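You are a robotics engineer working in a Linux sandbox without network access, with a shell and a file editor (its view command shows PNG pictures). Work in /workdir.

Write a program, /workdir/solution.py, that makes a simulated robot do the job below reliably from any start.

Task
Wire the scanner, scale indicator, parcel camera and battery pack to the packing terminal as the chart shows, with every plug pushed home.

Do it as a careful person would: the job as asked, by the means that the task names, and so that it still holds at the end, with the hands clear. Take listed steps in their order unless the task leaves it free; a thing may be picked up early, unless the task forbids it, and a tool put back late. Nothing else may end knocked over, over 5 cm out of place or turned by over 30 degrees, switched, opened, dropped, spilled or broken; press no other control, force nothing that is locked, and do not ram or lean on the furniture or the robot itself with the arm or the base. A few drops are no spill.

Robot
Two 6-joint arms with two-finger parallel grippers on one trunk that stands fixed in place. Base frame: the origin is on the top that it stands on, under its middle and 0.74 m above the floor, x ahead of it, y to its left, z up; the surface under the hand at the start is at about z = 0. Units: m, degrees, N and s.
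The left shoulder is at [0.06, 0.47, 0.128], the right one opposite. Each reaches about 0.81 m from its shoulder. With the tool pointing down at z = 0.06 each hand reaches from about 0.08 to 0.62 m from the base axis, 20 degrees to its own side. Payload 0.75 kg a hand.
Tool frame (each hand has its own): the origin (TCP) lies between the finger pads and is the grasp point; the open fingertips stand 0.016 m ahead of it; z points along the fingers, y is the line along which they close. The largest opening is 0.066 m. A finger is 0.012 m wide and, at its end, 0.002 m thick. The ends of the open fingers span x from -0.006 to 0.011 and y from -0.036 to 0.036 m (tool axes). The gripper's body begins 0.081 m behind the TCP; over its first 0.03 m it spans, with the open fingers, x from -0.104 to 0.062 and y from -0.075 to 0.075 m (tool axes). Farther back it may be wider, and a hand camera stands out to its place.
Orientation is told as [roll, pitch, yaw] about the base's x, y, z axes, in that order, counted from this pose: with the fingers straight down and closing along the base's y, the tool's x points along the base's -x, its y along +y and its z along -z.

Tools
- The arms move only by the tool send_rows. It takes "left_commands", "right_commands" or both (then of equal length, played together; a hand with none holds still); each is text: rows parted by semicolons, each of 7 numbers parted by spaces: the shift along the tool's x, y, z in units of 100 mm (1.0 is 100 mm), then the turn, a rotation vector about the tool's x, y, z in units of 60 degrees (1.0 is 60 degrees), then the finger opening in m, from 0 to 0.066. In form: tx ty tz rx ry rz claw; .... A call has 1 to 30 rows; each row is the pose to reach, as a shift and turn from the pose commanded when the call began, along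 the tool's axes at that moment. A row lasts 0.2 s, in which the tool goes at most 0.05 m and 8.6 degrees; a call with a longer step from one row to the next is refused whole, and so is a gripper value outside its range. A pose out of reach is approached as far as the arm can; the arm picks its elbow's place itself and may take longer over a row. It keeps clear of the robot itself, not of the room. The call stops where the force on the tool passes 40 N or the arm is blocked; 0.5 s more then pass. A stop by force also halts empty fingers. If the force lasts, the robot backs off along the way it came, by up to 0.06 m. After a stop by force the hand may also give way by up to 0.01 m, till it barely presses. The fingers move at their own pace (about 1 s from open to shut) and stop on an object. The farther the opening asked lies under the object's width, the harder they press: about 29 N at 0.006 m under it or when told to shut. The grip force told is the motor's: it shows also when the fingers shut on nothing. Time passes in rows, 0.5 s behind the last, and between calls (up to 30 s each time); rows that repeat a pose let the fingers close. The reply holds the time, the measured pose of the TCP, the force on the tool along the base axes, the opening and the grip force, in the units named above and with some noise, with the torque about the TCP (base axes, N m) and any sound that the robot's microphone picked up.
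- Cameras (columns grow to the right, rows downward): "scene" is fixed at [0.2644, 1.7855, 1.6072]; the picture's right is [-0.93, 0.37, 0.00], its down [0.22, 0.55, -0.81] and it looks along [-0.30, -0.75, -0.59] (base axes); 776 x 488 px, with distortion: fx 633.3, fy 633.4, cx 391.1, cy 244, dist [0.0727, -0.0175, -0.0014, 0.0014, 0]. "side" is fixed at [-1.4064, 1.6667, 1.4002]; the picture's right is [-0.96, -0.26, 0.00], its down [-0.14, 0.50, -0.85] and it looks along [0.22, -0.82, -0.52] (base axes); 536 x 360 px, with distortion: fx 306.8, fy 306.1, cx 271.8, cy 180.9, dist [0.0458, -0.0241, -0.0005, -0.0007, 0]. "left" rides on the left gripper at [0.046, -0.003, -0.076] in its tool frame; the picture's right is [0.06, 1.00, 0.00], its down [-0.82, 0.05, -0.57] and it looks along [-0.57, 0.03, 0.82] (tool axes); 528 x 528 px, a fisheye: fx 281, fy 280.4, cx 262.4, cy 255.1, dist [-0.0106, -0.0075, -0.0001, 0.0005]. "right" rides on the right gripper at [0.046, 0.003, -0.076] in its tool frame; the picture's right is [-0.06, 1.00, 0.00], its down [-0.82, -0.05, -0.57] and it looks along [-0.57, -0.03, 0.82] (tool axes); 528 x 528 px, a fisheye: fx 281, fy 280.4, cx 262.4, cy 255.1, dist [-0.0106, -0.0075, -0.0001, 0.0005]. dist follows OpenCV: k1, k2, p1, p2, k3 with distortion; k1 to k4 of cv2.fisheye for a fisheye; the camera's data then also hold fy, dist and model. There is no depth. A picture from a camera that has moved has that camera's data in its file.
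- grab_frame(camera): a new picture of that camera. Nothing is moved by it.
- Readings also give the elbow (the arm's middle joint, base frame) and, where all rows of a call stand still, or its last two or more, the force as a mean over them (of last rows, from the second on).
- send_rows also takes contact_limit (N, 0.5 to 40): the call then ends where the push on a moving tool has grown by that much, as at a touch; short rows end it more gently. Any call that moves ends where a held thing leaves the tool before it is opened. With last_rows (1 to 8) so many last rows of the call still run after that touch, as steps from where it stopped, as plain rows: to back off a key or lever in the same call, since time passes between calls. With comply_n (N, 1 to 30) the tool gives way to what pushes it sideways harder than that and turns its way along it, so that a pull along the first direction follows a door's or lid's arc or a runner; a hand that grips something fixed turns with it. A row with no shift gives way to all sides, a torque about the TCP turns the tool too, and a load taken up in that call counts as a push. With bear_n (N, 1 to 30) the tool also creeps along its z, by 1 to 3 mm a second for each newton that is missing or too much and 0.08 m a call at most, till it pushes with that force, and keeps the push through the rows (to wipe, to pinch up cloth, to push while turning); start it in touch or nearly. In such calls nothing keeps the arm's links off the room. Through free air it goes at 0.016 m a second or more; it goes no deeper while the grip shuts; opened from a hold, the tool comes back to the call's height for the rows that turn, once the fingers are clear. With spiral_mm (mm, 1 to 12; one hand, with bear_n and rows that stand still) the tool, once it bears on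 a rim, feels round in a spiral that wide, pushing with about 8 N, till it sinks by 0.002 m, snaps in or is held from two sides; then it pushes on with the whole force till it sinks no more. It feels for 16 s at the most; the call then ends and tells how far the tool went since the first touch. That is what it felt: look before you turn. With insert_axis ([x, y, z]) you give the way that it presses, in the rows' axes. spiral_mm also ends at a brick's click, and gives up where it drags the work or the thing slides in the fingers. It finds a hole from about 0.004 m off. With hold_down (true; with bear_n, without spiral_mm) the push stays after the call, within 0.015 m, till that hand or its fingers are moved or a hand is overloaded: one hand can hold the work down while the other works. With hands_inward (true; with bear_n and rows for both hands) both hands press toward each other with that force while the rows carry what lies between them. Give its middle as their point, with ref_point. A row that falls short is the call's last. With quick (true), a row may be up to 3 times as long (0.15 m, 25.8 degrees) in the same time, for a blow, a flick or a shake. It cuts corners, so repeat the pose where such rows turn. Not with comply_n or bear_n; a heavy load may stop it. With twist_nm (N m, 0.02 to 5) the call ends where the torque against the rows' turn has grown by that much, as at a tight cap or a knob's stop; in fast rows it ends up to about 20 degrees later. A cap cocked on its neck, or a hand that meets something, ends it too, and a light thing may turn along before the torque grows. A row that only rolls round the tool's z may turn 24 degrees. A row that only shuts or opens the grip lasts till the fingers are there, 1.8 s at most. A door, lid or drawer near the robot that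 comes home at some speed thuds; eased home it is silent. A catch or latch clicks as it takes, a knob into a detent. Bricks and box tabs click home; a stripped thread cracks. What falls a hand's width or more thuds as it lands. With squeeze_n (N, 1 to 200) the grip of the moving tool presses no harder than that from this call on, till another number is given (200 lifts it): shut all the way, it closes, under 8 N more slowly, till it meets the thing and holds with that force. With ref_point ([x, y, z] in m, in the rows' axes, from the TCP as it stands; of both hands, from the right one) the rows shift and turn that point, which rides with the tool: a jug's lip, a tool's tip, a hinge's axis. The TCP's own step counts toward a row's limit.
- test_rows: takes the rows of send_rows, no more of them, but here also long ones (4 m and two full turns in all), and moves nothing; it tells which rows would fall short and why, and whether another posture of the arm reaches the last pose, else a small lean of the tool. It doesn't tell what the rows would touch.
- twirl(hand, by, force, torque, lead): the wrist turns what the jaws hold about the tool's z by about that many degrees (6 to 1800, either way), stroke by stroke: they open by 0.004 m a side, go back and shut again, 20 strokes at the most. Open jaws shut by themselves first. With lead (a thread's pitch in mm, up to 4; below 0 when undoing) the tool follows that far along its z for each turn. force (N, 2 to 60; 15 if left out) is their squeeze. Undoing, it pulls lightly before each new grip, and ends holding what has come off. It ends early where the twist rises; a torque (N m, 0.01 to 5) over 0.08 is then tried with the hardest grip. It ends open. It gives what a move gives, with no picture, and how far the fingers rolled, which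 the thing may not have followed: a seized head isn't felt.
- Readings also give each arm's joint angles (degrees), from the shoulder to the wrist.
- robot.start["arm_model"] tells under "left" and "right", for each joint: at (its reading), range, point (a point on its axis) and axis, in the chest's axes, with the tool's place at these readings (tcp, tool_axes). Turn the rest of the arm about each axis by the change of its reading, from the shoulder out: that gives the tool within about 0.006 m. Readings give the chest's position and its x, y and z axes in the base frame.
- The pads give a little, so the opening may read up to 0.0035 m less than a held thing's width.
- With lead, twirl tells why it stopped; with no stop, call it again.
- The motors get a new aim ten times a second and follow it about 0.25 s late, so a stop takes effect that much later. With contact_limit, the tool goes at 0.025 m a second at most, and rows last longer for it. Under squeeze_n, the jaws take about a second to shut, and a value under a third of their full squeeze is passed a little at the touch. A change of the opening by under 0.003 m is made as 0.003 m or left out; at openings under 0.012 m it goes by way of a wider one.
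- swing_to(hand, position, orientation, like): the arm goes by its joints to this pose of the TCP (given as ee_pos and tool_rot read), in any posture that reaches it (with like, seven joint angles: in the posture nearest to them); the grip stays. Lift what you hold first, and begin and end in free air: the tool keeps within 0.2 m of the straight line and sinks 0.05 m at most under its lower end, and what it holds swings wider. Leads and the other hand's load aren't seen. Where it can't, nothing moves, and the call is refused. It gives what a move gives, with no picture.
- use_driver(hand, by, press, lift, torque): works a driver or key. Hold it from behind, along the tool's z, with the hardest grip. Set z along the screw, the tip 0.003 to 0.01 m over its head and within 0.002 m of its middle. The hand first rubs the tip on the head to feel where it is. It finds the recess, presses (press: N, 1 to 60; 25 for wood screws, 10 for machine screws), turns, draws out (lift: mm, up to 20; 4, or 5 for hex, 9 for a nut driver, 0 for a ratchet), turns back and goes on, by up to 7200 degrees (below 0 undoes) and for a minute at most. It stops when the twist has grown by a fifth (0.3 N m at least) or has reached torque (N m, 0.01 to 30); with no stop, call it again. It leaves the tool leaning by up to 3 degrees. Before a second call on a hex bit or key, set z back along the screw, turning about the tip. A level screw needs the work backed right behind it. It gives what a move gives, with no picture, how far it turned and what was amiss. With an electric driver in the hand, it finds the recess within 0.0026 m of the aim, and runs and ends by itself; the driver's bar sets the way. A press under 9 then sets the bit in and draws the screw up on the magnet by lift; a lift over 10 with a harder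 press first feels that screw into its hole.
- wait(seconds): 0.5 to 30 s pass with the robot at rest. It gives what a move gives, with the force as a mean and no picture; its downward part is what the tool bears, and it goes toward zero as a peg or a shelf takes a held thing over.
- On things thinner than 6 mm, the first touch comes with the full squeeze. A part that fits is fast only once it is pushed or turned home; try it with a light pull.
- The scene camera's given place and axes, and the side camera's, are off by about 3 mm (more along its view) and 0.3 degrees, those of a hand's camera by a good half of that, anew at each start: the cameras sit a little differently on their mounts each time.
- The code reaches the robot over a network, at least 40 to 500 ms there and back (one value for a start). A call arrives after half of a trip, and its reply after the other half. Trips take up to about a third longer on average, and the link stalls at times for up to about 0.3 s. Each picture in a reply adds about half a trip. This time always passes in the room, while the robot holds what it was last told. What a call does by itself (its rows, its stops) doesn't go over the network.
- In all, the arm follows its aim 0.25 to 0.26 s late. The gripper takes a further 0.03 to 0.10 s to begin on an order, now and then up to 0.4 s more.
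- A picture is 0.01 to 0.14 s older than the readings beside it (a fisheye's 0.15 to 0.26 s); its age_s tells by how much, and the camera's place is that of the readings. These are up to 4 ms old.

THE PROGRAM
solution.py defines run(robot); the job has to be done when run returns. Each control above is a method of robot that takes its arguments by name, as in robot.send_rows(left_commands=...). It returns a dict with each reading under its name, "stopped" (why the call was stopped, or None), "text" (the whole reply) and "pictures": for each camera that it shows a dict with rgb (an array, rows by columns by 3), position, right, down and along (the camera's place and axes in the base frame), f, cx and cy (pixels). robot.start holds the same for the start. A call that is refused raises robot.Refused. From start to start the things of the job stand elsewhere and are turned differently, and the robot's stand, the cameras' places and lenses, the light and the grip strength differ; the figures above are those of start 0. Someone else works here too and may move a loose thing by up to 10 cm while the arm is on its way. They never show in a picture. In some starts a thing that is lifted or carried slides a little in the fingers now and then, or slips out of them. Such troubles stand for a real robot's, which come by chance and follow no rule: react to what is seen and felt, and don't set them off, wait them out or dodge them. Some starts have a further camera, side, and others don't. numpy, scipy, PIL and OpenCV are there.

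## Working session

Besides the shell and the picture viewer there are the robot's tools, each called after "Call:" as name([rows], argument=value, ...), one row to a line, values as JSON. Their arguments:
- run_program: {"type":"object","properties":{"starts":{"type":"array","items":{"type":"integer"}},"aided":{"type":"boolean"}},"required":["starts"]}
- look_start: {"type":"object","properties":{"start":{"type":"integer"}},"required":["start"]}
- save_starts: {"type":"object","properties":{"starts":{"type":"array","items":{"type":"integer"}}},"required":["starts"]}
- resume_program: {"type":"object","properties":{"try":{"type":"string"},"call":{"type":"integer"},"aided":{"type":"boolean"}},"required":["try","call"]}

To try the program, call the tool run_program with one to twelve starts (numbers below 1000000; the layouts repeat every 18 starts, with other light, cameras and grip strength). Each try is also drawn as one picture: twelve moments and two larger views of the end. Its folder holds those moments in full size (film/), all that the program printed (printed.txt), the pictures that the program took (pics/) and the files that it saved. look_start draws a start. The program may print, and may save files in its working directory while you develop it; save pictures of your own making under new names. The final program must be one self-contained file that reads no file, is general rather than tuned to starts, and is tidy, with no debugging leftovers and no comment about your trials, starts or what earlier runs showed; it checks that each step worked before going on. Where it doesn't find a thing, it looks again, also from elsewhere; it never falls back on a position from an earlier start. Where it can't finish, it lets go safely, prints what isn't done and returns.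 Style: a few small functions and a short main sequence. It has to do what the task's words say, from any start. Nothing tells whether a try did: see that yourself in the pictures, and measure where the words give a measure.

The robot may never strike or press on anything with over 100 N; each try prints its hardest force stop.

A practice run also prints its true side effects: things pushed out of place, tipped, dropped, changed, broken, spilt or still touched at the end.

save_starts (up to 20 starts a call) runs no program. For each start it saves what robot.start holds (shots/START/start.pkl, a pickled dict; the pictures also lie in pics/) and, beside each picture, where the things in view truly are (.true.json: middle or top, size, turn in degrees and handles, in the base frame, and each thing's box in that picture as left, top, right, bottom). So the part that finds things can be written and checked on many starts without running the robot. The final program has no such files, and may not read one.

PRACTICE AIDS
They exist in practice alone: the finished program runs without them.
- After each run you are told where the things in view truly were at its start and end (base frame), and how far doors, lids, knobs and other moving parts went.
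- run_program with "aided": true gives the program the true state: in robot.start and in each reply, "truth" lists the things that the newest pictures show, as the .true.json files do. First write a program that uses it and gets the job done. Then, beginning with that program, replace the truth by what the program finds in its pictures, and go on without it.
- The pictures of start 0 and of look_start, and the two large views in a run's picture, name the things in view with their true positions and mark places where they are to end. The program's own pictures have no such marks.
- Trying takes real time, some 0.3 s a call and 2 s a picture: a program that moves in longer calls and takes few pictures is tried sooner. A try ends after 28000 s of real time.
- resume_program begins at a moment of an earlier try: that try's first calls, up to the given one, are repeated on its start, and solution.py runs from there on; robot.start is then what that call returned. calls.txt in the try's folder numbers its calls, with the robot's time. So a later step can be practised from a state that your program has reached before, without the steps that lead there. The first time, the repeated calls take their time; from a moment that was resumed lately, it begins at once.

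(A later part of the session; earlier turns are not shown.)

View /workdir/view/a.png

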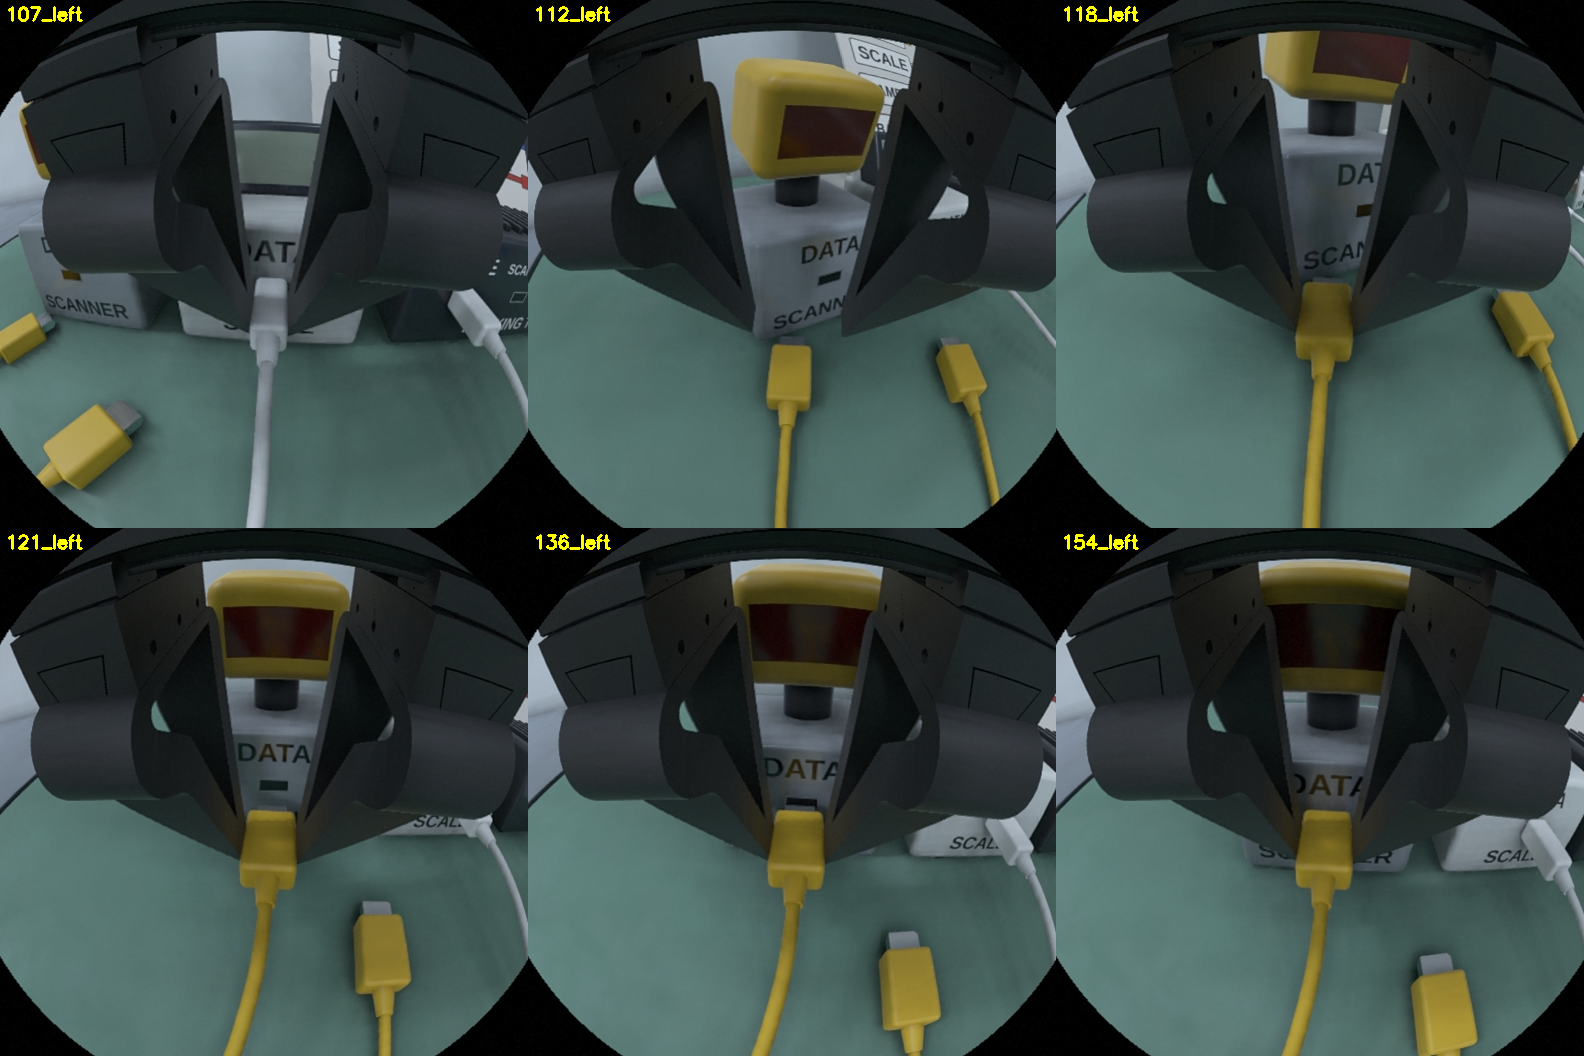

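```bash
cd /workdir; ls; ls dev runs | head -80; wc -l dev/*.py; cat dev/core.py
```

```text
dev
pics
runs
shots
solution.py
start0
view
dev:
__pycache__
a1.py
a2.py
a3.py
a4.py
a5.py
a6.py
again.py
arm.py
b1.py
b2.py
ba.pkl
ba.py
ba2.pkl
colstat.py
core.py
crop.py
init.pkl
job.py
kin1.py
kp.py
kp2.py
kp3.py
lag.py
lib.py
mont.py
montage0.py
plugs.py
reach.py
rec.py
replay.py
row.py
sag.py
shape.py
tex.py
theld.py
tips.py
tips2.py
tplugs.py
truths.py

runs:
002_start0
003_start0
004_start0
005_start0
006_start0
007_start0
008_start0
009_start0
010_start0
011_start0
012_start0
013_start1
013_start2
013_start3
013_start4
013_start5
013_start6
013_start7
013_start8
013_start9
014_start10
014_start11
014_start12
014_start13
014_start14
014_start15
014_start16
014_start17
   10 dev/a1.py
   20 dev/a2.py
   14 dev/a3.py
   23 dev/a4.py
   14 dev/a5.py
   14 dev/a6.py
   22 dev/again.py
  147 dev/arm.py
   10 dev/b1.py
   27 dev/b2.py
   40 dev/ba.py
   18 dev/colstat.py
  356 dev/core.py
    9 dev/crop.py
  233 dev/job.py
   30 dev/kin1.py
   18 dev/kp.py
   18 dev/kp2.py
   15 dev/kp3.py
   28 dev/lag.py
   71 dev/lib.py
   13 dev/mont.py
   16 dev/montage0.py
  139 dev/plugs.py
   15 dev/reach.py
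   15 dev/rec.py
   32 dev/replay.py
  104 dev/row.py
   23 dev/sag.py
   44 dev/shape.py
   23 dev/tex.py
   28 dev/theld.py
   12 dev/tips.py
   17 dev/tips2.py
   22 dev/tplugs.py
   10 dev/truths.py
 1650 total
from functools import lru_cache

import cv2
import numpy as np
from scipy.spatial.transform import Rotation

MM, DEG = 0.001, np.pi / 180
DOWN = np.diag([-1.0, 1.0, -1.0])
SOCKET_Z = 32 * MM
LABELS = [  # text, y, z, letter height (mm), +1 for light print and -1 for dark
    ("DATA", 264.3, 48.7, 8.65, -1), ("SCANNER", 264.8, 12.7, 8.47, -1),
    ("DATA", 164.6, 48.7, 8.65, -1), ("SCALE", 164.9, 12.75, 8.47, -1),
    ("SCALE", 75.0, 48.8, 8.25, 1), ("SCANNER", 25.0, 48.8, 5.61, 1),
    ("POWER", -25.1, 48.85, 7.43, 1), ("CAMERA", -74.8, 48.9, 6.42, 1),
    ("PACKING TERMINAL", -0.2, 12.75, 8.48, 1),
    ("DATA", -165.0, 48.75, 8.65, -1), ("CAMERA", -164.8, 12.8, 8.47, -1),
    ("OUTPUT", -264.7, 48.8, 6.84, 1), ("BATTERY", -265.0, 12.85, 8.7, 1)]
MOUTHS = [  # y, width, height (mm), round, rimmed
    (265, 13.2, 5.5, 0, 0), (165, 4.6, 4.6, 1, 0), (75, 5.4, 5.4, 1, 1), (25, 14.0, 6.5, 0, 1),
    (-25, 7.4, 7.4, 1, 1), (-75, 13.7, 10.0, 0, 1), (-165, 13.0, 9.3, 0, 0), (-265, 7.4, 7.4, 1, 1)]
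GLYPHS = {  # advance, left and right end of the ink, where a capital is 1409 high
    "A": (1479, 51, 1425), "B": (1479, 137, 1386), "C": (1479, 84, 1423), "D": (1479, 137, 1393),
    "E": (1366, 137, 1286), "G": (1593, 84, 1467), "I": (569, 137, 432), "K": (1479, 137, 1460),
    "L": (1251, 137, 1188), "M": (1706, 137, 1569), "N": (1479, 137, 1341), "O": (1593, 84, 1507),
    "P": (1366, 137, 1296), "R": (1479, 137, 1437), "S": (1366, 59, 1286), "T": (1251, 23, 1229),
    "U": (1479, 123, 1353), "W": (1933, 2, 1931), "Y": (1366, 35, 1333), " ": (569, 0, 0)}
KERNING = {"AT": -152, "TA": -152, "PA": -152, "RY": -76}
INK_STEP = 0.06 * MM


# ---------------------------------------------------------------- poses and cameras

def frame(position=(0, 0, 0), rotation=np.eye(3)):
    pose = np.eye(4)
    pose[:3, :3], pose[:3, 3] = rotation, position
    return pose


def inverse(pose):
    return frame(-pose[:3, :3].T @ pose[:3, 3], pose[:3, :3].T)


def turn(vector):
    return cv2.Rodrigues(np.asarray(vector, float))[0]


def step(twist):
    """The pose that a shift and a rotation vector lead to."""
    return frame(twist[:3], turn(twist[3:]))


def between(a, b):
    """Shift and rotation vector from pose a to pose b, in a's axes."""
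    d = inverse(a) @ b
    return np.r_[d[:3, 3], Rotation.from_matrix(d[:3, :3]).as_rotvec()]


def apply(pose, points):
    return np.asarray(points) @ pose[:3, :3].T + pose[:3, 3]


def square(columns):
    u, _, vt = np.linalg.svd(np.transpose(columns))
    return u @ vt


def tool_pose(position, angles):
    return frame(position, Rotation.from_euler("xyz", angles, degrees=True).as_matrix() @ DOWN)


def slopes(function, x, delta=1e-6):
    """A function's value and its Jacobian at x."""
    value = function(x)
    return value, np.array([(function(x + d) - value) / delta for d in np.eye(len(x)) * delta]).T


class View:
    """A fisheye picture of a hand camera; pose is where the camera is held to be."""

    def __init__(self, picture):
        self.rgb = picture["rgb"].astype(np.float32)
        self.grey = self.rgb.mean(2)
        self.focal = np.array([picture["f"], picture["fy"]])
        self.centre = np.array([picture["cx"], picture["cy"]])
        self.bend = np.r_[np.asarray(picture["dist"])[::-1], 1.0]
        self.pose = frame(picture["position"], square([picture[k] for k in ("right", "down", "along")]))

    def project(self, points, pose=None):
        pose = self.pose if pose is None else pose
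        p = (np.asarray(points) - pose[:3, 3]) @ pose[:3, :3]
        radius = np.hypot(p[..., 0], p[..., 1]) + 1e-12
        angle = np.arctan2(radius, p[..., 2])
        scale = angle * np.polyval(self.bend, angle ** 2) / radius
        return p[..., :2] * scale[..., None] * self.focal + self.centre

    def shows(self, pixels):
        size = self.grey.shape[0]
        return ((np.linalg.norm(pixels - size / 2, axis=-1) < 0.53 * size)
                & (pixels.min(-1) > 4) & (pixels.max(-1) < size - 5))

    @staticmethod
    def sample(image, pixels):
        return cv2.remap(image, pixels.astype(np.float32), None, cv2.INTER_CUBIC)


# ---------------------------------------------------------------- print on the device fronts

def letter_strokes(letter):
    sheet = np.zeros((400, 400), np.uint8)
    cv2.putText(sheet, letter, (40, 340), cv2.FONT_HERSHEY_SIMPLEX, 12, 255, 1)
    points = np.argwhere(sheet)[:, ::-1]
    return (points - (points.min(0) + points.max(0)) / 2) / np.maximum(np.ptp(points, axis=0), 1)


def draw_word(text, height):
    """A word in bold type, centred in its picture, and each letter's ends from that centre."""
    unit = height / 1409
    starts = np.cumsum([0] + [GLYPHS[c][0] + KERNING.get(text[i:i + 2], 0) for i, c in enumerate(text)])
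    ends = np.array([np.add(GLYPHS[c][1:], x) for c, x in zip(text, starts)]) * unit
    ends -= (ends[0, 0] + ends[-1, 1]) / 2
    half = (np.array([ends[-1, 1], height / 2]) / INK_STEP + 100).astype(int)
    sheet = np.zeros(2 * half[::-1] + 1, np.float32)
    for letter, (left, right) in zip(text, ends):
        if letter != " ":
            size = [max(right - left - 295 * unit, 0), (1209 if letter in "CGOS" else 1169) * unit]
            at = np.round((letter_strokes(letter) * size + [(left + right) / 2, 0]) / INK_STEP + half)
            sheet[at[:, 1].astype(int), at[:, 0].astype(int)] = 1
    pen = [int(width * unit / INK_STEP) | 1 for width in (290, 240)]
    return cv2.dilate(sheet, cv2.getStructuringElement(cv2.MORPH_ELLIPSE, pen)), ends


class Mark:
    """A patch of a device front whose place in the row's frame is known."""

    def __init__(self, ink, y, z, size, offset=0.0):
        self.ink, self.size, self.offset = ink, np.array(size), offset
        self.point = np.array([0, y - offset, z])

    @lru_cache(None)
    def template(self, grain):
        width, height = (self.size / grain).astype(int) | 1
        across, down = np.meshgrid(np.arange(width) - width // 2, np.arange(height) - height // 2)
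        at = np.dstack([across * grain + self.offset, down * grain]) / INK_STEP
        soft = cv2.GaussianBlur(self.ink, (0, 0), 0.9 * grain / INK_STEP)
        return View.sample(soft, at + np.array(self.ink.shape[::-1]) // 2)

    def find(self, view, reach, least):
        """The pixel at which the mark shows within reach of its expected place, or None."""
        pixels = view.project(self.point + np.array([[0, 0, 0], [0, MM, 0], [0, 0, MM]]))
        seen_grain = MM / np.sqrt(abs(np.linalg.det(pixels[1:] - pixels[0])) + 1e-9)
        if not view.shows(pixels[0]) or seen_grain > 1.6 * MM:
            return None
        grain = (0.3 if seen_grain < 0.42 * MM else 0.5 if seen_grain < 0.8 * MM else 0.8) * MM
        template, spare = self.template(grain), int(reach / grain) + 2
        front = front_picture(view, self.point, np.array(template.shape) // 2 + spare, grain)
        score, shift = summit(cv2.matchTemplate(front, template, cv2.TM_CCOEFF_NORMED))
        return view.project(self.point - np.r_[0, shift] * grain) if score > least else None


@lru_cache(None)
def marks(whole_words):
    """The labels as whole words, or in pairs of letters together with the sockets' mouths."""
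    found = []
    for text, y, z, height, sign in LABELS:
        ink, ends = draw_word(text, height * MM)
        for part in np.array_split(ends, 1 if whole_words else len(text) // 2):
            left, right = part[0, 0], part[-1, 1]
            size = (right - left + 2 * MM, (height + 4) * MM)
            found.append(Mark(ink * sign, y * MM, z * MM, size, (left + right) / 2))
    across, down = np.meshgrid(*[np.arange(-250, 251) * INK_STEP / MM] * 2)
    for y, width, height, is_round, rimmed in [] if whole_words else MOUTHS:
        out = (np.hypot(across, down) - width / 2 if is_round
               else np.maximum(abs(across) - width / 2, abs(down) - height / 2))
        ink = (abs(out) < 0.4) * 1.0 if rimmed else (out < 0) * -1.0
        found.append(Mark(ink.astype(np.float32), y * MM, SOCKET_Z, ((width + 5) * MM, (height + 5) * MM)))
    return found


def front_picture(view, middle, half, grain):
    """The plane of the device fronts seen square on, half = (rows, columns) round its middle."""
    across, down = np.meshgrid(np.arange(-half[1], half[1] + 1), np.arange(-half[0], half[0] + 1))
    return view.sample(view.grey, view.project(middle - np.dstack([0 * down, across, down]) * grain))


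def summit(scores):
    """The best score and its place from the map's middle, to a fraction of a cell."""
    _, best, _, (i, j) = cv2.minMaxLoc(scores)
    if not (0 < i < scores.shape[1] - 1 and 0 < j < scores.shape[0] - 1):
        return 0.0, np.zeros(2)
    fraction = [(a - c) / (2 * (a - 2 * b + c) - 1e-9) for a, b, c in (scores[j, i - 1:i + 2], scores[j - 1:j + 2, i])]
    return best, np.add([i, j], fraction) - np.array(scores.shape[::-1]) // 2


def fit_camera(view, prior, spread, pairs, noise):
    """Fits the view's pose to (point, pixel) pairs; gives its covariance and the pairs that agree."""
    points, pixels = (np.array(side) for side in zip(*pairs))
    twist, belief = between(prior, view.pose), np.linalg.inv(spread)
    for scale in np.geomspace(8, 2 * noise, 9):
        miss, jacobian = slopes(lambda t: (view.project(points, prior @ step(t)) - pixels).ravel(), twist)
        distance = np.hypot(miss[::2], miss[1::2])
        weight = np.repeat((2 / scale) ** 2 / (1 + (distance / scale) ** 2) ** 2, 2)
        information = belief + (jacobian.T * weight) @ jacobian
        twist = twist - np.linalg.solve(information, jacobian.T @ (weight * miss) + belief @ twist)
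    view.pose = prior @ step(twist)
    return np.linalg.inv(information), int((distance < 4 * noise).sum())


def register(view, spread):
    """Corrects the view's pose by the print that it shows; gives the covariance and the marks used."""
    prior, left, agreed = view.pose, spread, 0
    doubt = 3 * np.sqrt(np.trace(spread[:3, :3]) + 0.02 * np.trace(spread[3:, 3:]))
    stages = [(True, min(doubt, 25 * MM), 0.55, 1.0)] if doubt > 8 * MM else []
    for whole_words, reach, least, noise in stages + [(False, 5 * MM, 0.75, 0.4), (False, 1.5 * MM, 0.78, 0.2)]:
        pairs = [(mark.point, mark.find(view, reach, least)) for mark in marks(whole_words)]
        pairs = [pair for pair in pairs if pair[1] is not None]
        left, agreed = fit_camera(view, prior, spread, pairs, noise) if pairs else (spread, 0)
    if agreed < 3:
        view.pose, left, agreed = prior, spread, 0
    return left, agreed


# ---------------------------------------------------------------- arm geometry and calibration

class Chain:
    """Kinematics of one arm in the base frame, with joint angles in radians."""

    def __init__(self, model, chest):
        self.used = [i for i, axis in enumerate(model["axis"]) if any(axis)]
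        axes = np.array(model["axis"])[self.used]
        self.axes = axes / np.linalg.norm(axes, axis=1)[:, None]
        self.points = np.array(model["point"])[self.used] + chest
        self.zero = np.array(model["at"])[self.used] * DEG
        self.limits = np.array(model["range"])[self.used].T * DEG
        self.home = frame(np.add(model["tcp"], chest), square(model["tool_axes"]))

    def links(self, joints):
        poses = [np.eye(4)]
        for axis, point, angle in zip(self.axes, self.points, joints - self.zero):
            rotation = turn(axis * angle)
            poses.append(poses[-1] @ frame(point - rotation @ point, rotation))
        return np.array(poses[1:])

    def forward(self, joints):
        return self.links(joints)[-1] @ self.home

    def jacobian(self, joints, point=(0, 0, 0)):
        """Motion of a point of the tool for each joint: shift and turn in the base's axes."""
        links = self.links(joints)
        axes = np.einsum("jab,jb->ja", links[:, :3, :3], self.axes)
        pivots = np.einsum("jab,jb->ja", links[:, :3, :3], self.points) + links[:, :3, 3]
        return np.hstack([np.cross(axes, apply(links[-1] @ self.home, point) - pivots), axes]).T

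    def solve(self, goal, joints):
        """The joints nearest to the given ones that reach the goal, and whether they do."""
        weights = np.array([1, 1, 1, 0.1, 0.1, 0.1])
        for _ in range(40):
            pose = self.forward(joints)
            miss = (between(pose, goal).reshape(2, 3) @ pose[:3, :3].T).ravel() * weights
            if abs(miss).max() < 2e-6:
                break
            jacobian = self.jacobian(joints) * weights[:, None]
            change = np.linalg.solve(jacobian.T @ jacobian + 1e-5 * np.eye(6), jacobian.T @ miss)
            joints = joints + change / max(1, abs(change).max() / 0.3)
        return joints, abs(miss).max() < 0.2 * MM

    def match(self, pose, joints):
        """The coarsely read joints, refined by the finely read pose."""
        weights = np.array([1, 1, 1, 0.1, 0.1, 0.1]) / (0.1 * MM)
        now = self.forward(joints)
        miss = (between(now, pose).reshape(2, 3) @ now[:3, :3].T).ravel() * weights
        jacobian = self.jacobian(joints) * weights[:, None]
        return joints + np.linalg.solve(jacobian.T @ jacobian + np.eye(6) / (0.1 * DEG) ** 2, jacobian.T @ miss)


class Calibration:
    """Kalman filter for the row's place and for how far each arm truly is from its readings."""

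    ROW = [15 * MM, 15 * MM, 3 * DEG]
    ARM = np.r_[[1.3 * DEG] * 6, 1.5 * DEG, 2 * DEG, [1.0 * MM] * 3, [0.2 * DEG] * 3, [1.5 * MM] * 3]
    PLAY = np.r_[[0.4 * MM] * 3, [0.2 * DEG] * 3]

    def __init__(self):
        spread = np.r_[self.ROW, self.ARM, self.PLAY, self.ARM, self.PLAY]
        self.state, self.covariance = np.zeros(len(spread)), np.diag(spread ** 2)
        size = len(self.ARM) + len(self.PLAY)
        self.slots = {hand: np.r_[0:3, 3 + i * size:3 + (i + 1) * size] for i, hand in enumerate(("left", "right"))}

    def row(self):
        return step(np.r_[self.state[:2], 0, 0, 0, self.state[2]])

    def tool(self, arm, joints, values=None):
        """The tool's true pose in the row's frame at these joint readings."""
        v = self.state[self.slots[arm.hand]] if values is None else values
        true = joints + v[3:9]
        true[1:3] += v[9:11] * arm.chain.jacobian(joints)[2, 1:3]
        row = step(np.r_[v[:2], 0, 0, 0, v[2]] - np.r_[v[17:20], 0, 0, 0])
        return inverse(row) @ arm.chain.forward(true) @ step(v[20:26])

    def mount(self, arm, values=None):
        v = self.state[self.slots[arm.hand]] if values is None else values
        return arm.mount @ step(v[11:17])

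    def loosen(self, arm, travel):
        """The unmodelled part of the error changes as the arm moves."""
        play, kept = self.slots[arm.hand][-6:], np.exp(-0.05 - travel / (60 * MM))
        self.state[play] *= kept
        self.covariance[play] *= kept
        self.covariance[:, play] *= kept
        self.covariance[play, play] += (1 - kept ** 2) * self.PLAY ** 2

    def expect(self, arm):
        slots = self.slots[arm.hand]

        def camera(values):
            return self.tool(arm, arm.joints, values) @ self.mount(arm, values)

        pose = camera(self.state[slots])
        gain = np.zeros((6, len(self.state)))
        gain[:, slots] = slopes(lambda values: between(pose, camera(values)), self.state[slots])[1]
        return pose, gain, gain @ self.covariance @ gain.T

    def update(self, arm, view):
        """Places the view in the row's frame and learns from it; gives the marks that it showed."""
        view.pose, gain, spread = self.expect(arm)
        prior = view.pose
        left, agreed = register(view, spread)
        blend = self.covariance @ gain.T @ np.linalg.inv(spread)
        self.state += blend @ between(prior, view.pose)
        self.covariance -= blend @ (spread - left) @ blend.T
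        return agreed


def row_guesses(view):
    """Places (x, y) of the row in the base frame at which single labels show in the view, best first."""
    grain, guesses = 1.0 * MM, []
    camera = view.pose[:3, 3]
    for x in camera[0] + np.geomspace(0.1, 0.45, 22):
        middle = np.array([x, camera[1], SOCKET_Z])
        front = front_picture(view, middle, (60, 300), grain)
        for mark in marks(True):
            score, (across, down) = summit(cv2.matchTemplate(front, mark.template(grain), cv2.TM_CCOEFF_NORMED))
            if score > 0.55 and abs(middle[2] - down * grain - mark.point[2]) < 25 * MM:
                guesses.append((score, x, middle[1] - across * grain - mark.point[1]))
    return [guess[1:] for guess in sorted(guesses, reverse=True)]


def find_row(calibration, arm, view):
    """Sets the row's place to the guess that most of the print agrees with; tells if that is enough."""
    tried = []
    for guess in row_guesses(view):
        if len(tried) < 12 and all(np.hypot(*np.subtract(guess, other)) > 20 * MM for _, other in tried):
            calibration.state[:2] = guess
            view.pose, _, spread = calibration.expect(arm)
            tried.append((register(view, spread)[1], guess))
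    agreed, calibration.state[:2] = max(tried, default=(0, (0, 0)))
    return agreed >= 9 and calibration.update(arm, view) >= 9
```

```bash
cd /workdir; cat dev/plugs.py dev/arm.py
```

```text
from core import *
from collections import namedtuple
from itertools import product
# ---------------------------------------------------------------- plugs in pictures

Lead = namedtuple("Lead", "name half tip sockets hue contrast")
LEADS = [  # half the plug's body, its tip's length, y of the device's and the terminal's socket, colour
    Lead("yellow", (15 * MM, 9 * MM, 6 * MM), 9 * MM, (265 * MM, 25 * MM), (0.5, -0.92), (0.4, 0.6, -1.0)),
    Lead("white", (15 * MM, 6 * MM, 6 * MM), 14 * MM, (165 * MM, 75 * MM), (0.3, 0.11), (1.0, -0.3, 0.0)),
    Lead("blue", (15 * MM, 9 * MM, 7 * MM), 13 * MM, (-165 * MM, -75 * MM), (-0.2, 0.7), (-0.3, -0.7, 1.0)),
    Lead("red", (15 * MM, 6.5 * MM, 6.5 * MM), 10 * MM, (-265 * MM, -25 * MM), (1.35, 0.06), (1.0, -0.6, -0.4))]
ROUNDING = 2 * MM
RELIEF = np.array([[-15, 4.0], [-25, 2.8]]) * MM  # place along the plug and radius, at both ends


class Colours:
    """A view's colours against the table's, and which lead each pixel may belong to."""

    def __init__(self, view):
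        self.view = view
        grid = np.mgrid[-0.3:-0.01:0.01, -0.4:0.4:0.01, 0:1].reshape(3, -1).T
        pixels = view.project(grid)
        table = view.sample(view.rgb, pixels[view.shows(pixels)][None])[0]
        green = table[table[:, 1] > 1.2 * table[:, 0] + 3]
        self.ratio = view.rgb / np.median(green if len(green) > 30 else table, axis=0).astype(np.float32)
        soft = np.log(cv2.GaussianBlur(self.ratio, (0, 0), 0.8) + 0.03)
        hue = soft[..., ::2] - soft[..., 1:2]
        distances = [np.linalg.norm(hue - lead.hue, axis=2) for lead in LEADS]
        nearest, bright = np.argmin(distances, axis=0), soft.max(2)
        self.masks = {}
        for i, lead in enumerate(LEADS):
            telling = bright > 0.3 if lead.name == "white" else (distances[i] < np.linalg.norm(hue, axis=2)) & (bright > -0.5)
            self.masks[lead] = ((nearest == i) & telling).astype(np.uint8)

    @lru_cache(8)
    def contrast(self, lead):
        return cv2.GaussianBlur(self.ratio @ np.float32(lead.contrast), (0, 0), 0.6)


def unit(vectors):
    return vectors / (np.linalg.norm(vectors, axis=-1, keepdims=True) + 1e-12)


def outline(lead, eye):
    """Points on the plug's outline as seen from eye, with outward normals, all in the plug's frame."""
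    core, centres, normals = np.array(lead.half) - ROUNDING, [], []
    for axis, first, second in product(range(3), (-1, 1), (-1, 1)):
        middle, along = core * np.roll([0, first, second], axis), np.eye(3)[axis]
        facing = np.delete((eye - middle) * middle, axis) > 0
        if facing[0] != facing[1]:
            normal = unit(np.cross(along, eye - middle))
            for share in np.linspace(-0.9, 0.9, 11 if axis == 0 else 7):
                centres.append(middle + share * core * along)
                normals.append(normal * np.sign(normal @ middle))
    for angle in np.arange(10, 360, 20) * DEG:
        normal = turn(unit(eye) * angle) @ unit(np.cross(eye, [1, 0, 0]))
        centres.append(core * np.sign(normal))
        normals.append(unit(normal - unit(eye - centres[-1]) * (normal @ unit(eye - centres[-1]))))
    normals = np.array(normals)
    points = centres + ROUNDING * normals
    places = np.linspace(*RELIEF[:, 0], 8)
    tail, radii = np.outer(places, [1, 0, 0]), np.interp(-places, -RELIEF[:, 0], RELIEF[:, 1])[:, None]
    clear = np.all(np.linalg.norm(np.cross(unit(points - eye), (tail - eye)[:, None]), axis=2) > radii + 0.6 * MM, axis=0)
    sides = np.repeat(np.outer([-1, 1], unit(np.cross([1, 0, 0], eye))), 6, axis=0)
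    flanks = np.tile(tail[1:-1], (2, 1)) + np.tile(radii[1:-1], (2, 1)) * sides
    spans = np.sort((np.outer([-1, 1], np.add(lead.half, 0.6 * MM))[:, None] - eye) / (flanks - eye + 1e-9), axis=0)
    free = spans[0].max(1) > spans[1].min(1)
    return np.vstack([points[clear], flanks[free]]), np.vstack([normals[clear], sides[free]])


def edges(colours, lead, pose, reach):
    """Outline points, their directions in the picture, the edge's pixels and whether one was found."""
    view = colours.view
    points, normals = outline(lead, apply(inverse(pose), view.pose[:3, 3]))
    pixels = view.project(apply(pose, points))
    outward = unit(view.project(apply(pose, points + 0.2 * MM * normals)) - pixels)
    offsets = np.arange(-reach - 3, reach + 3.1, 0.5)
    profile = view.sample(colours.contrast(lead), pixels[:, None] + offsets[:, None] * outward[:, None])
    fall = profile[:, 5:-7] - profile[:, 7:-5]
    beyond = np.maximum(profile[:, 12:] - sum(lead.contrast), 0)
    merit = (fall - 0.3 * beyond) * np.exp(-0.5 * (offsets[6:-6] / reach) ** 2)
    peak = np.zeros(fall.shape, bool)
    peak[:, 1:-1] = (fall[:, 1:-1] >= fall[:, :-2]) & (fall[:, 1:-1] > fall[:, 2:])
    rows, best = np.arange(len(points)), np.where(peak, merit, -9)[:, 1:-1].argmax(1) + 1
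    a, b, c = (fall[rows, best + i] for i in (-1, 0, 1))
    shift = 0.2 + offsets[6:-6][best] + 0.25 * np.clip((a - c) / (a - 2 * b + c - 1e-9), -1, 1)
    found = peak[rows, best] & (merit[rows, best] > 0.04) & view.shows(pixels)
    return points, outward, pixels + shift[:, None] * outward, found


def fit_plug(colours, lead, prior, spread, reaches=(8, 5, 3, 2)):
    """The plug's pose that fits its outline best, and the share of the outline that agrees."""
    view, twist, belief = colours.view, np.zeros(6), np.diag(np.asarray(spread) ** -2.0)
    for reach in reaches:
        points, outward, pixels, found = edges(colours, lead, prior @ step(twist), reach)
        for scale in (reach / 2, reach / 3, reach / 4):
            miss, jacobian = slopes(lambda t: ((view.project(apply(prior @ step(t), points)) - pixels) * outward).sum(1), twist)
            weight = found * (1.5 / scale) ** 2 / (1 + (miss / scale) ** 2) ** 2
            twist = twist - np.linalg.solve(belief + (jacobian.T * weight) @ jacobian, jacobian.T @ (weight * miss) + belief @ twist)
    return prior @ step(twist), float(np.mean(found & (abs(miss) < 0.8)))


def lying(lead, x, y, heading, on_edge=False):
    return frame([x, y, lead.half[1 if on_edge else 2]], turn([0, 0, heading]) @ turn([on_edge * np.pi / 2, 0, 0]))


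def thick_spots(colours, lead):
    """Places over the table where the lead's colour is too wide to be its cable."""
    view = colours.view
    grid = np.mgrid[-0.42:-0.008:0.002, -0.55:0.55:0.002, 0:1][..., 0].transpose(1, 2, 0) + [0, 0, lead.half[2]]
    pixels, distance = view.project(grid), np.linalg.norm(grid - view.pose[:3, 3], axis=2)
    width = view.sample(cv2.distanceTransform(colours.masks[lead], cv2.DIST_L2, 5), pixels) * distance / view.focal[0]
    width = cv2.GaussianBlur(width * view.shows(pixels) * (distance < 0.42), (0, 0), 1.5)
    spots = (width == cv2.dilate(width, np.ones((17, 17)))) & (width > 3.2 * MM) & (width < 14 * MM)
    return grid[spots][np.argsort(-width[spots])][:6]


def rough_pose(colours, lead, spot):
    """The lying pose round the spot at which the lead's colour fills the body and not its surroundings."""
    view, (length, width, height) = colours.view, lead.half
    body = np.array(list(product(np.linspace(-0.85, 0.85, 6), (-0.7, 0, 0.7), (-0.7, 0.8)))) * lead.half
    tail = np.outer([-20 * MM, -23 * MM, -26 * MM, -30 * MM], [1, 0, 0])
    round_it = np.array([(x, s * (width + 5 * MM), 0) for x in np.linspace(-25, 20, 8) * MM for s in (-1, 1)]
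                        + [(length + d * MM, y * width, height) for d in (4, 8) for y in (-0.6, 0, 0.6)])
    weights = np.r_[[1 / len(body)] * len(body), [0.3 / len(tail)] * len(tail), [-0.7 / len(round_it)] * len(round_it)]
    poses = [lying(lead, *spot[:2], heading) @ frame([x * MM, y * MM, 0])
             for heading in np.arange(0, 360, 10) * DEG for x in range(-9, 10, 3) for y in (-2, 0, 2)]
    points = np.vstack([body, tail, round_it])
    mask = cv2.GaussianBlur(np.float32(colours.masks[lead]), (0, 0), 1.0)
    return poses[(view.sample(mask, view.project([apply(pose, points) for pose in poses])) @ weights).argmax()]


ON_TABLE = np.r_[5 * MM, 5 * MM, 0.7 * MM, 1.5 * DEG, 1.5 * DEG, 15 * DEG]


def lying_plugs(colours, lead):
    """Pose and agreement of each plug of this lead that the view shows on the table, best first."""
    fits = [fit_plug(colours, lead, rough_pose(colours, lead, spot), ON_TABLE) for spot in thick_spots(colours, lead)]
    return sorted(fits, key=lambda fit: -fit[1])
from plugs import *
# ---------------------------------------------------------------- moving an arm

OPEN = 66 * MM
MOST_LAG = 7.0 * DEG  # the waist counts as blocked a little beyond this; a harder push has to slant
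STIFFNESS = np.array([85, 260, 250, 75, 85, 50.0])  # N m for each radian that a joint is off its command


class Trouble(Exception):
    """A step did not work and has to be tried anew."""


def path_between(start, goal, stride):
    twist = between(start, goal)
    count = int(np.ceil(max(np.linalg.norm(twist[:3]) / stride, np.linalg.norm(twist[3:]) / (5 * DEG), 1)))
    return [start @ step(twist * i / count) for i in range(1, count + 1)]


class Arm:
    """One soft arm, steered by its tool's true pose in the row's frame."""

    def __init__(self, robot, hand, calibration):
        start = robot.start
        self.robot, self.hand, self.calibration = robot, hand, calibration
        self.chain = Chain(start["arm_model"][hand], start["chest position"])
        self.seen = tool_pose(start[hand + "_ee_pos"], start[hand + "_tool_rot"])
        self.mount = inverse(self.seen) @ View(start["pictures"][hand]).pose
        self.slack, self.bias, self.opening, self.centre = np.zeros(6), np.zeros(6), OPEN, 0.0
        self.read(start)
        self.command = self.joints

    def read(self, reply):
        before, self.seen = self.seen, tool_pose(reply[self.hand + "_ee_pos"], reply[self.hand + "_tool_rot"])
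        self.joints = self.chain.match(self.seen, np.array(reply[self.hand + "_joint angles"])[self.chain.used] * DEG)
        self.width, self.force = reply[self.hand + "_width"], np.array(reply[self.hand + "_ft_force"])
        moved = between(before, self.seen)
        self.calibration.loosen(self, np.linalg.norm(moved[:3]) + 0.1 * np.linalg.norm(moved[3:]))

    def pose(self):
        return self.calibration.tool(self, self.joints)

    def camera(self):
        return self.calibration.mount(self)

    def picture(self):
        return View(self.robot.grab_frame(camera=self.hand)["pictures"][self.hand])

    def look(self):
        view = self.picture()
        view.marks = self.calibration.update(self, view)
        return view

    def joints_for(self, goal, joints=None):
        """The readings at which the tool truly is at the goal, or None where it is out of reach."""
        if joints is None:
            out = apply(self.calibration.row(), goal[:3, 3]) - self.chain.points[0]
            joints = np.array([-np.arctan2(out[1], out[0]), 0.2, 1.7, 0, 1.0, -np.arctan2(out[1], out[0])])
        for _ in range(3):
            aim = self.chain.forward(joints) @ inverse(self.calibration.tool(self, joints)) @ goal
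            joints, reached = self.chain.solve(aim, joints)
        low, high = self.chain.limits
        return joints if reached and np.all((low + 2 * DEG < joints) & (joints < high - 2 * DEG)) else None

    def strain(self, goal):
        """How awkward the goal is: 0 well within reach, 1 at a limit, near the shoulder or with a straight wrist."""
        joints = self.joints_for(goal)
        if joints is None:
            return np.inf
        low, high = self.chain.limits
        wrist = apply(self.chain.links(joints)[4], self.chain.points[4]) - self.chain.points[0]
        room = [np.minimum(joints - low, high - joints).min() / (12 * DEG) - 0.3, joints[2] / (30 * DEG) - 0.4,
                joints[4] / (16 * DEG) - 0.3, (np.hypot(*wrist[:2]) - 0.11) / 0.04]
        return max(1 - min(room), 0)

    def give(self, joints):
        """How far each joint sags under its command, and how far its friction lets it lag."""
        levers = self.chain.jacobian(joints)[2] * [0, 1, 1, 0, 0, 0]
        wrist = self.chain.jacobian(joints, (0, 0, -0.12))[2] * [0, 0, 0, 1, 1, 0]
        sag = levers * [0, 2.2, 1.7, 0, 0, 0] + 8 * wrist
        return sag * DEG + self.bias, (np.array([0.2, 0.25, 0.38, 0.1, 0.08, 0.15]) + abs(levers) * [0, 0.75, 0, 0, 0, 0]) * DEG

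    def send(self, commands, **options):
        """Plays these joint commands as rows, and lets the arm come to rest."""
        now = self.chain.forward(self.command)
        twists = [between(now, self.chain.forward(command)) for command in commands + commands[-1:]]
        rows = [np.r_[twist[:3] / 0.1, twist[3:] / (60 * DEG), self.opening] for twist in twists]
        text = ";".join(" ".join(f"{value:.7f}" for value in row) for row in rows)
        reply = self.robot.send_rows(**{self.hand + "_commands": text}, **options)
        self.read(reply)
        self.command = commands[-1]
        if reply["stopped"] or "out of reach" in reply["text"]:
            self.command = self.joints
            raise Trouble(f"the {self.hand} arm stopped: {reply['stopped'] or 'out of reach'}")
        return reply

    def follow(self, stations, **options):
        """Leads the joints through these readings, allowing for sag and friction."""
        joints, commands = self.joints, []
        for station in stations:
            sag, friction = self.give(station)
            self.slack = np.clip(self.slack + 8 * (station - joints), -friction, friction)
            commands.append(station + sag + self.slack)
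            joints = station
        reply = self.send(commands, **options)
        self.bias += np.clip(0.4 * (joints - self.joints), -0.2 * DEG, 0.2 * DEG)
        return reply

    def move(self, *goals, stride=25 * MM, **options):
        stations, pose = [self.joints], self.pose()
        for goal in goals:
            for pose in path_between(pose, goal, stride):
                stations.append(self.joints_for(pose, stations[-1]))
                if stations[-1] is None:
                    raise Trouble(f"the {self.hand} hand can't get there")
        for first in range(1, len(stations), 28):
            self.follow(stations[first:first + 28], **options)

    def swing(self, pose, like=None):
        """Goes by the joints to a pose of the base frame."""
        angles = Rotation.from_matrix(pose[:3, :3] @ DOWN).as_euler("xyz", degrees=True)
        posture = {} if like is None else {"like": np.insert(like / DEG, 2, 0).tolist()}
        self.read(self.robot.swing_to(hand=self.hand, position=pose[:3, 3].tolist(), orientation=angles.tolist(), **posture))
        self.command, (sag, friction) = self.chain.solve(pose, self.joints)[0], self.give(self.joints)
        self.slack = np.clip(self.command - self.joints - sag, -friction, friction)

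    def grip(self, opening, **options):
        self.opening = opening
        return self.send([self.command], **options)

    def settle(self, goal, point=(0, 0, 0), near=0.5 * MM):
        """Nudges the joints till the given point of the tool is near its place at the goal."""
        for _ in range(6):
            miss = between(self.pose() @ frame(point), goal @ frame(point))
            if np.linalg.norm(miss[:3]) < near and np.linalg.norm(miss[3:]) < 1.2 * DEG:
                break
            self.move(goal, stride=5 * MM)

    def press(self, goal, point, force):
        """Commands the goal, and on top of it what makes the point of the tool push into the row with the force."""
        station, row = self.joints_for(goal, self.joints), self.calibration.row()
        jacobian, (sag, friction) = self.chain.jacobian(station, point), self.give(station)
        way = self.joints_for(frame([2 * MM, 0, 0]) @ goal, station) - self.joints
        self.slack = np.clip(8 * way, -friction, friction) * (force > 0)
        ahead, aside = row[:3, :2].T @ jacobian[:3] / STIFFNESS
        lag = station + sag + self.slack + ahead * force - self.joints
        lag += aside * (np.clip(lag[0], -MOST_LAG, MOST_LAG) - lag[0]) / aside[0]
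        return self.send([self.command + (self.joints + lag - self.command) * share for share in (1 / 3, 2 / 3, 1)])
```

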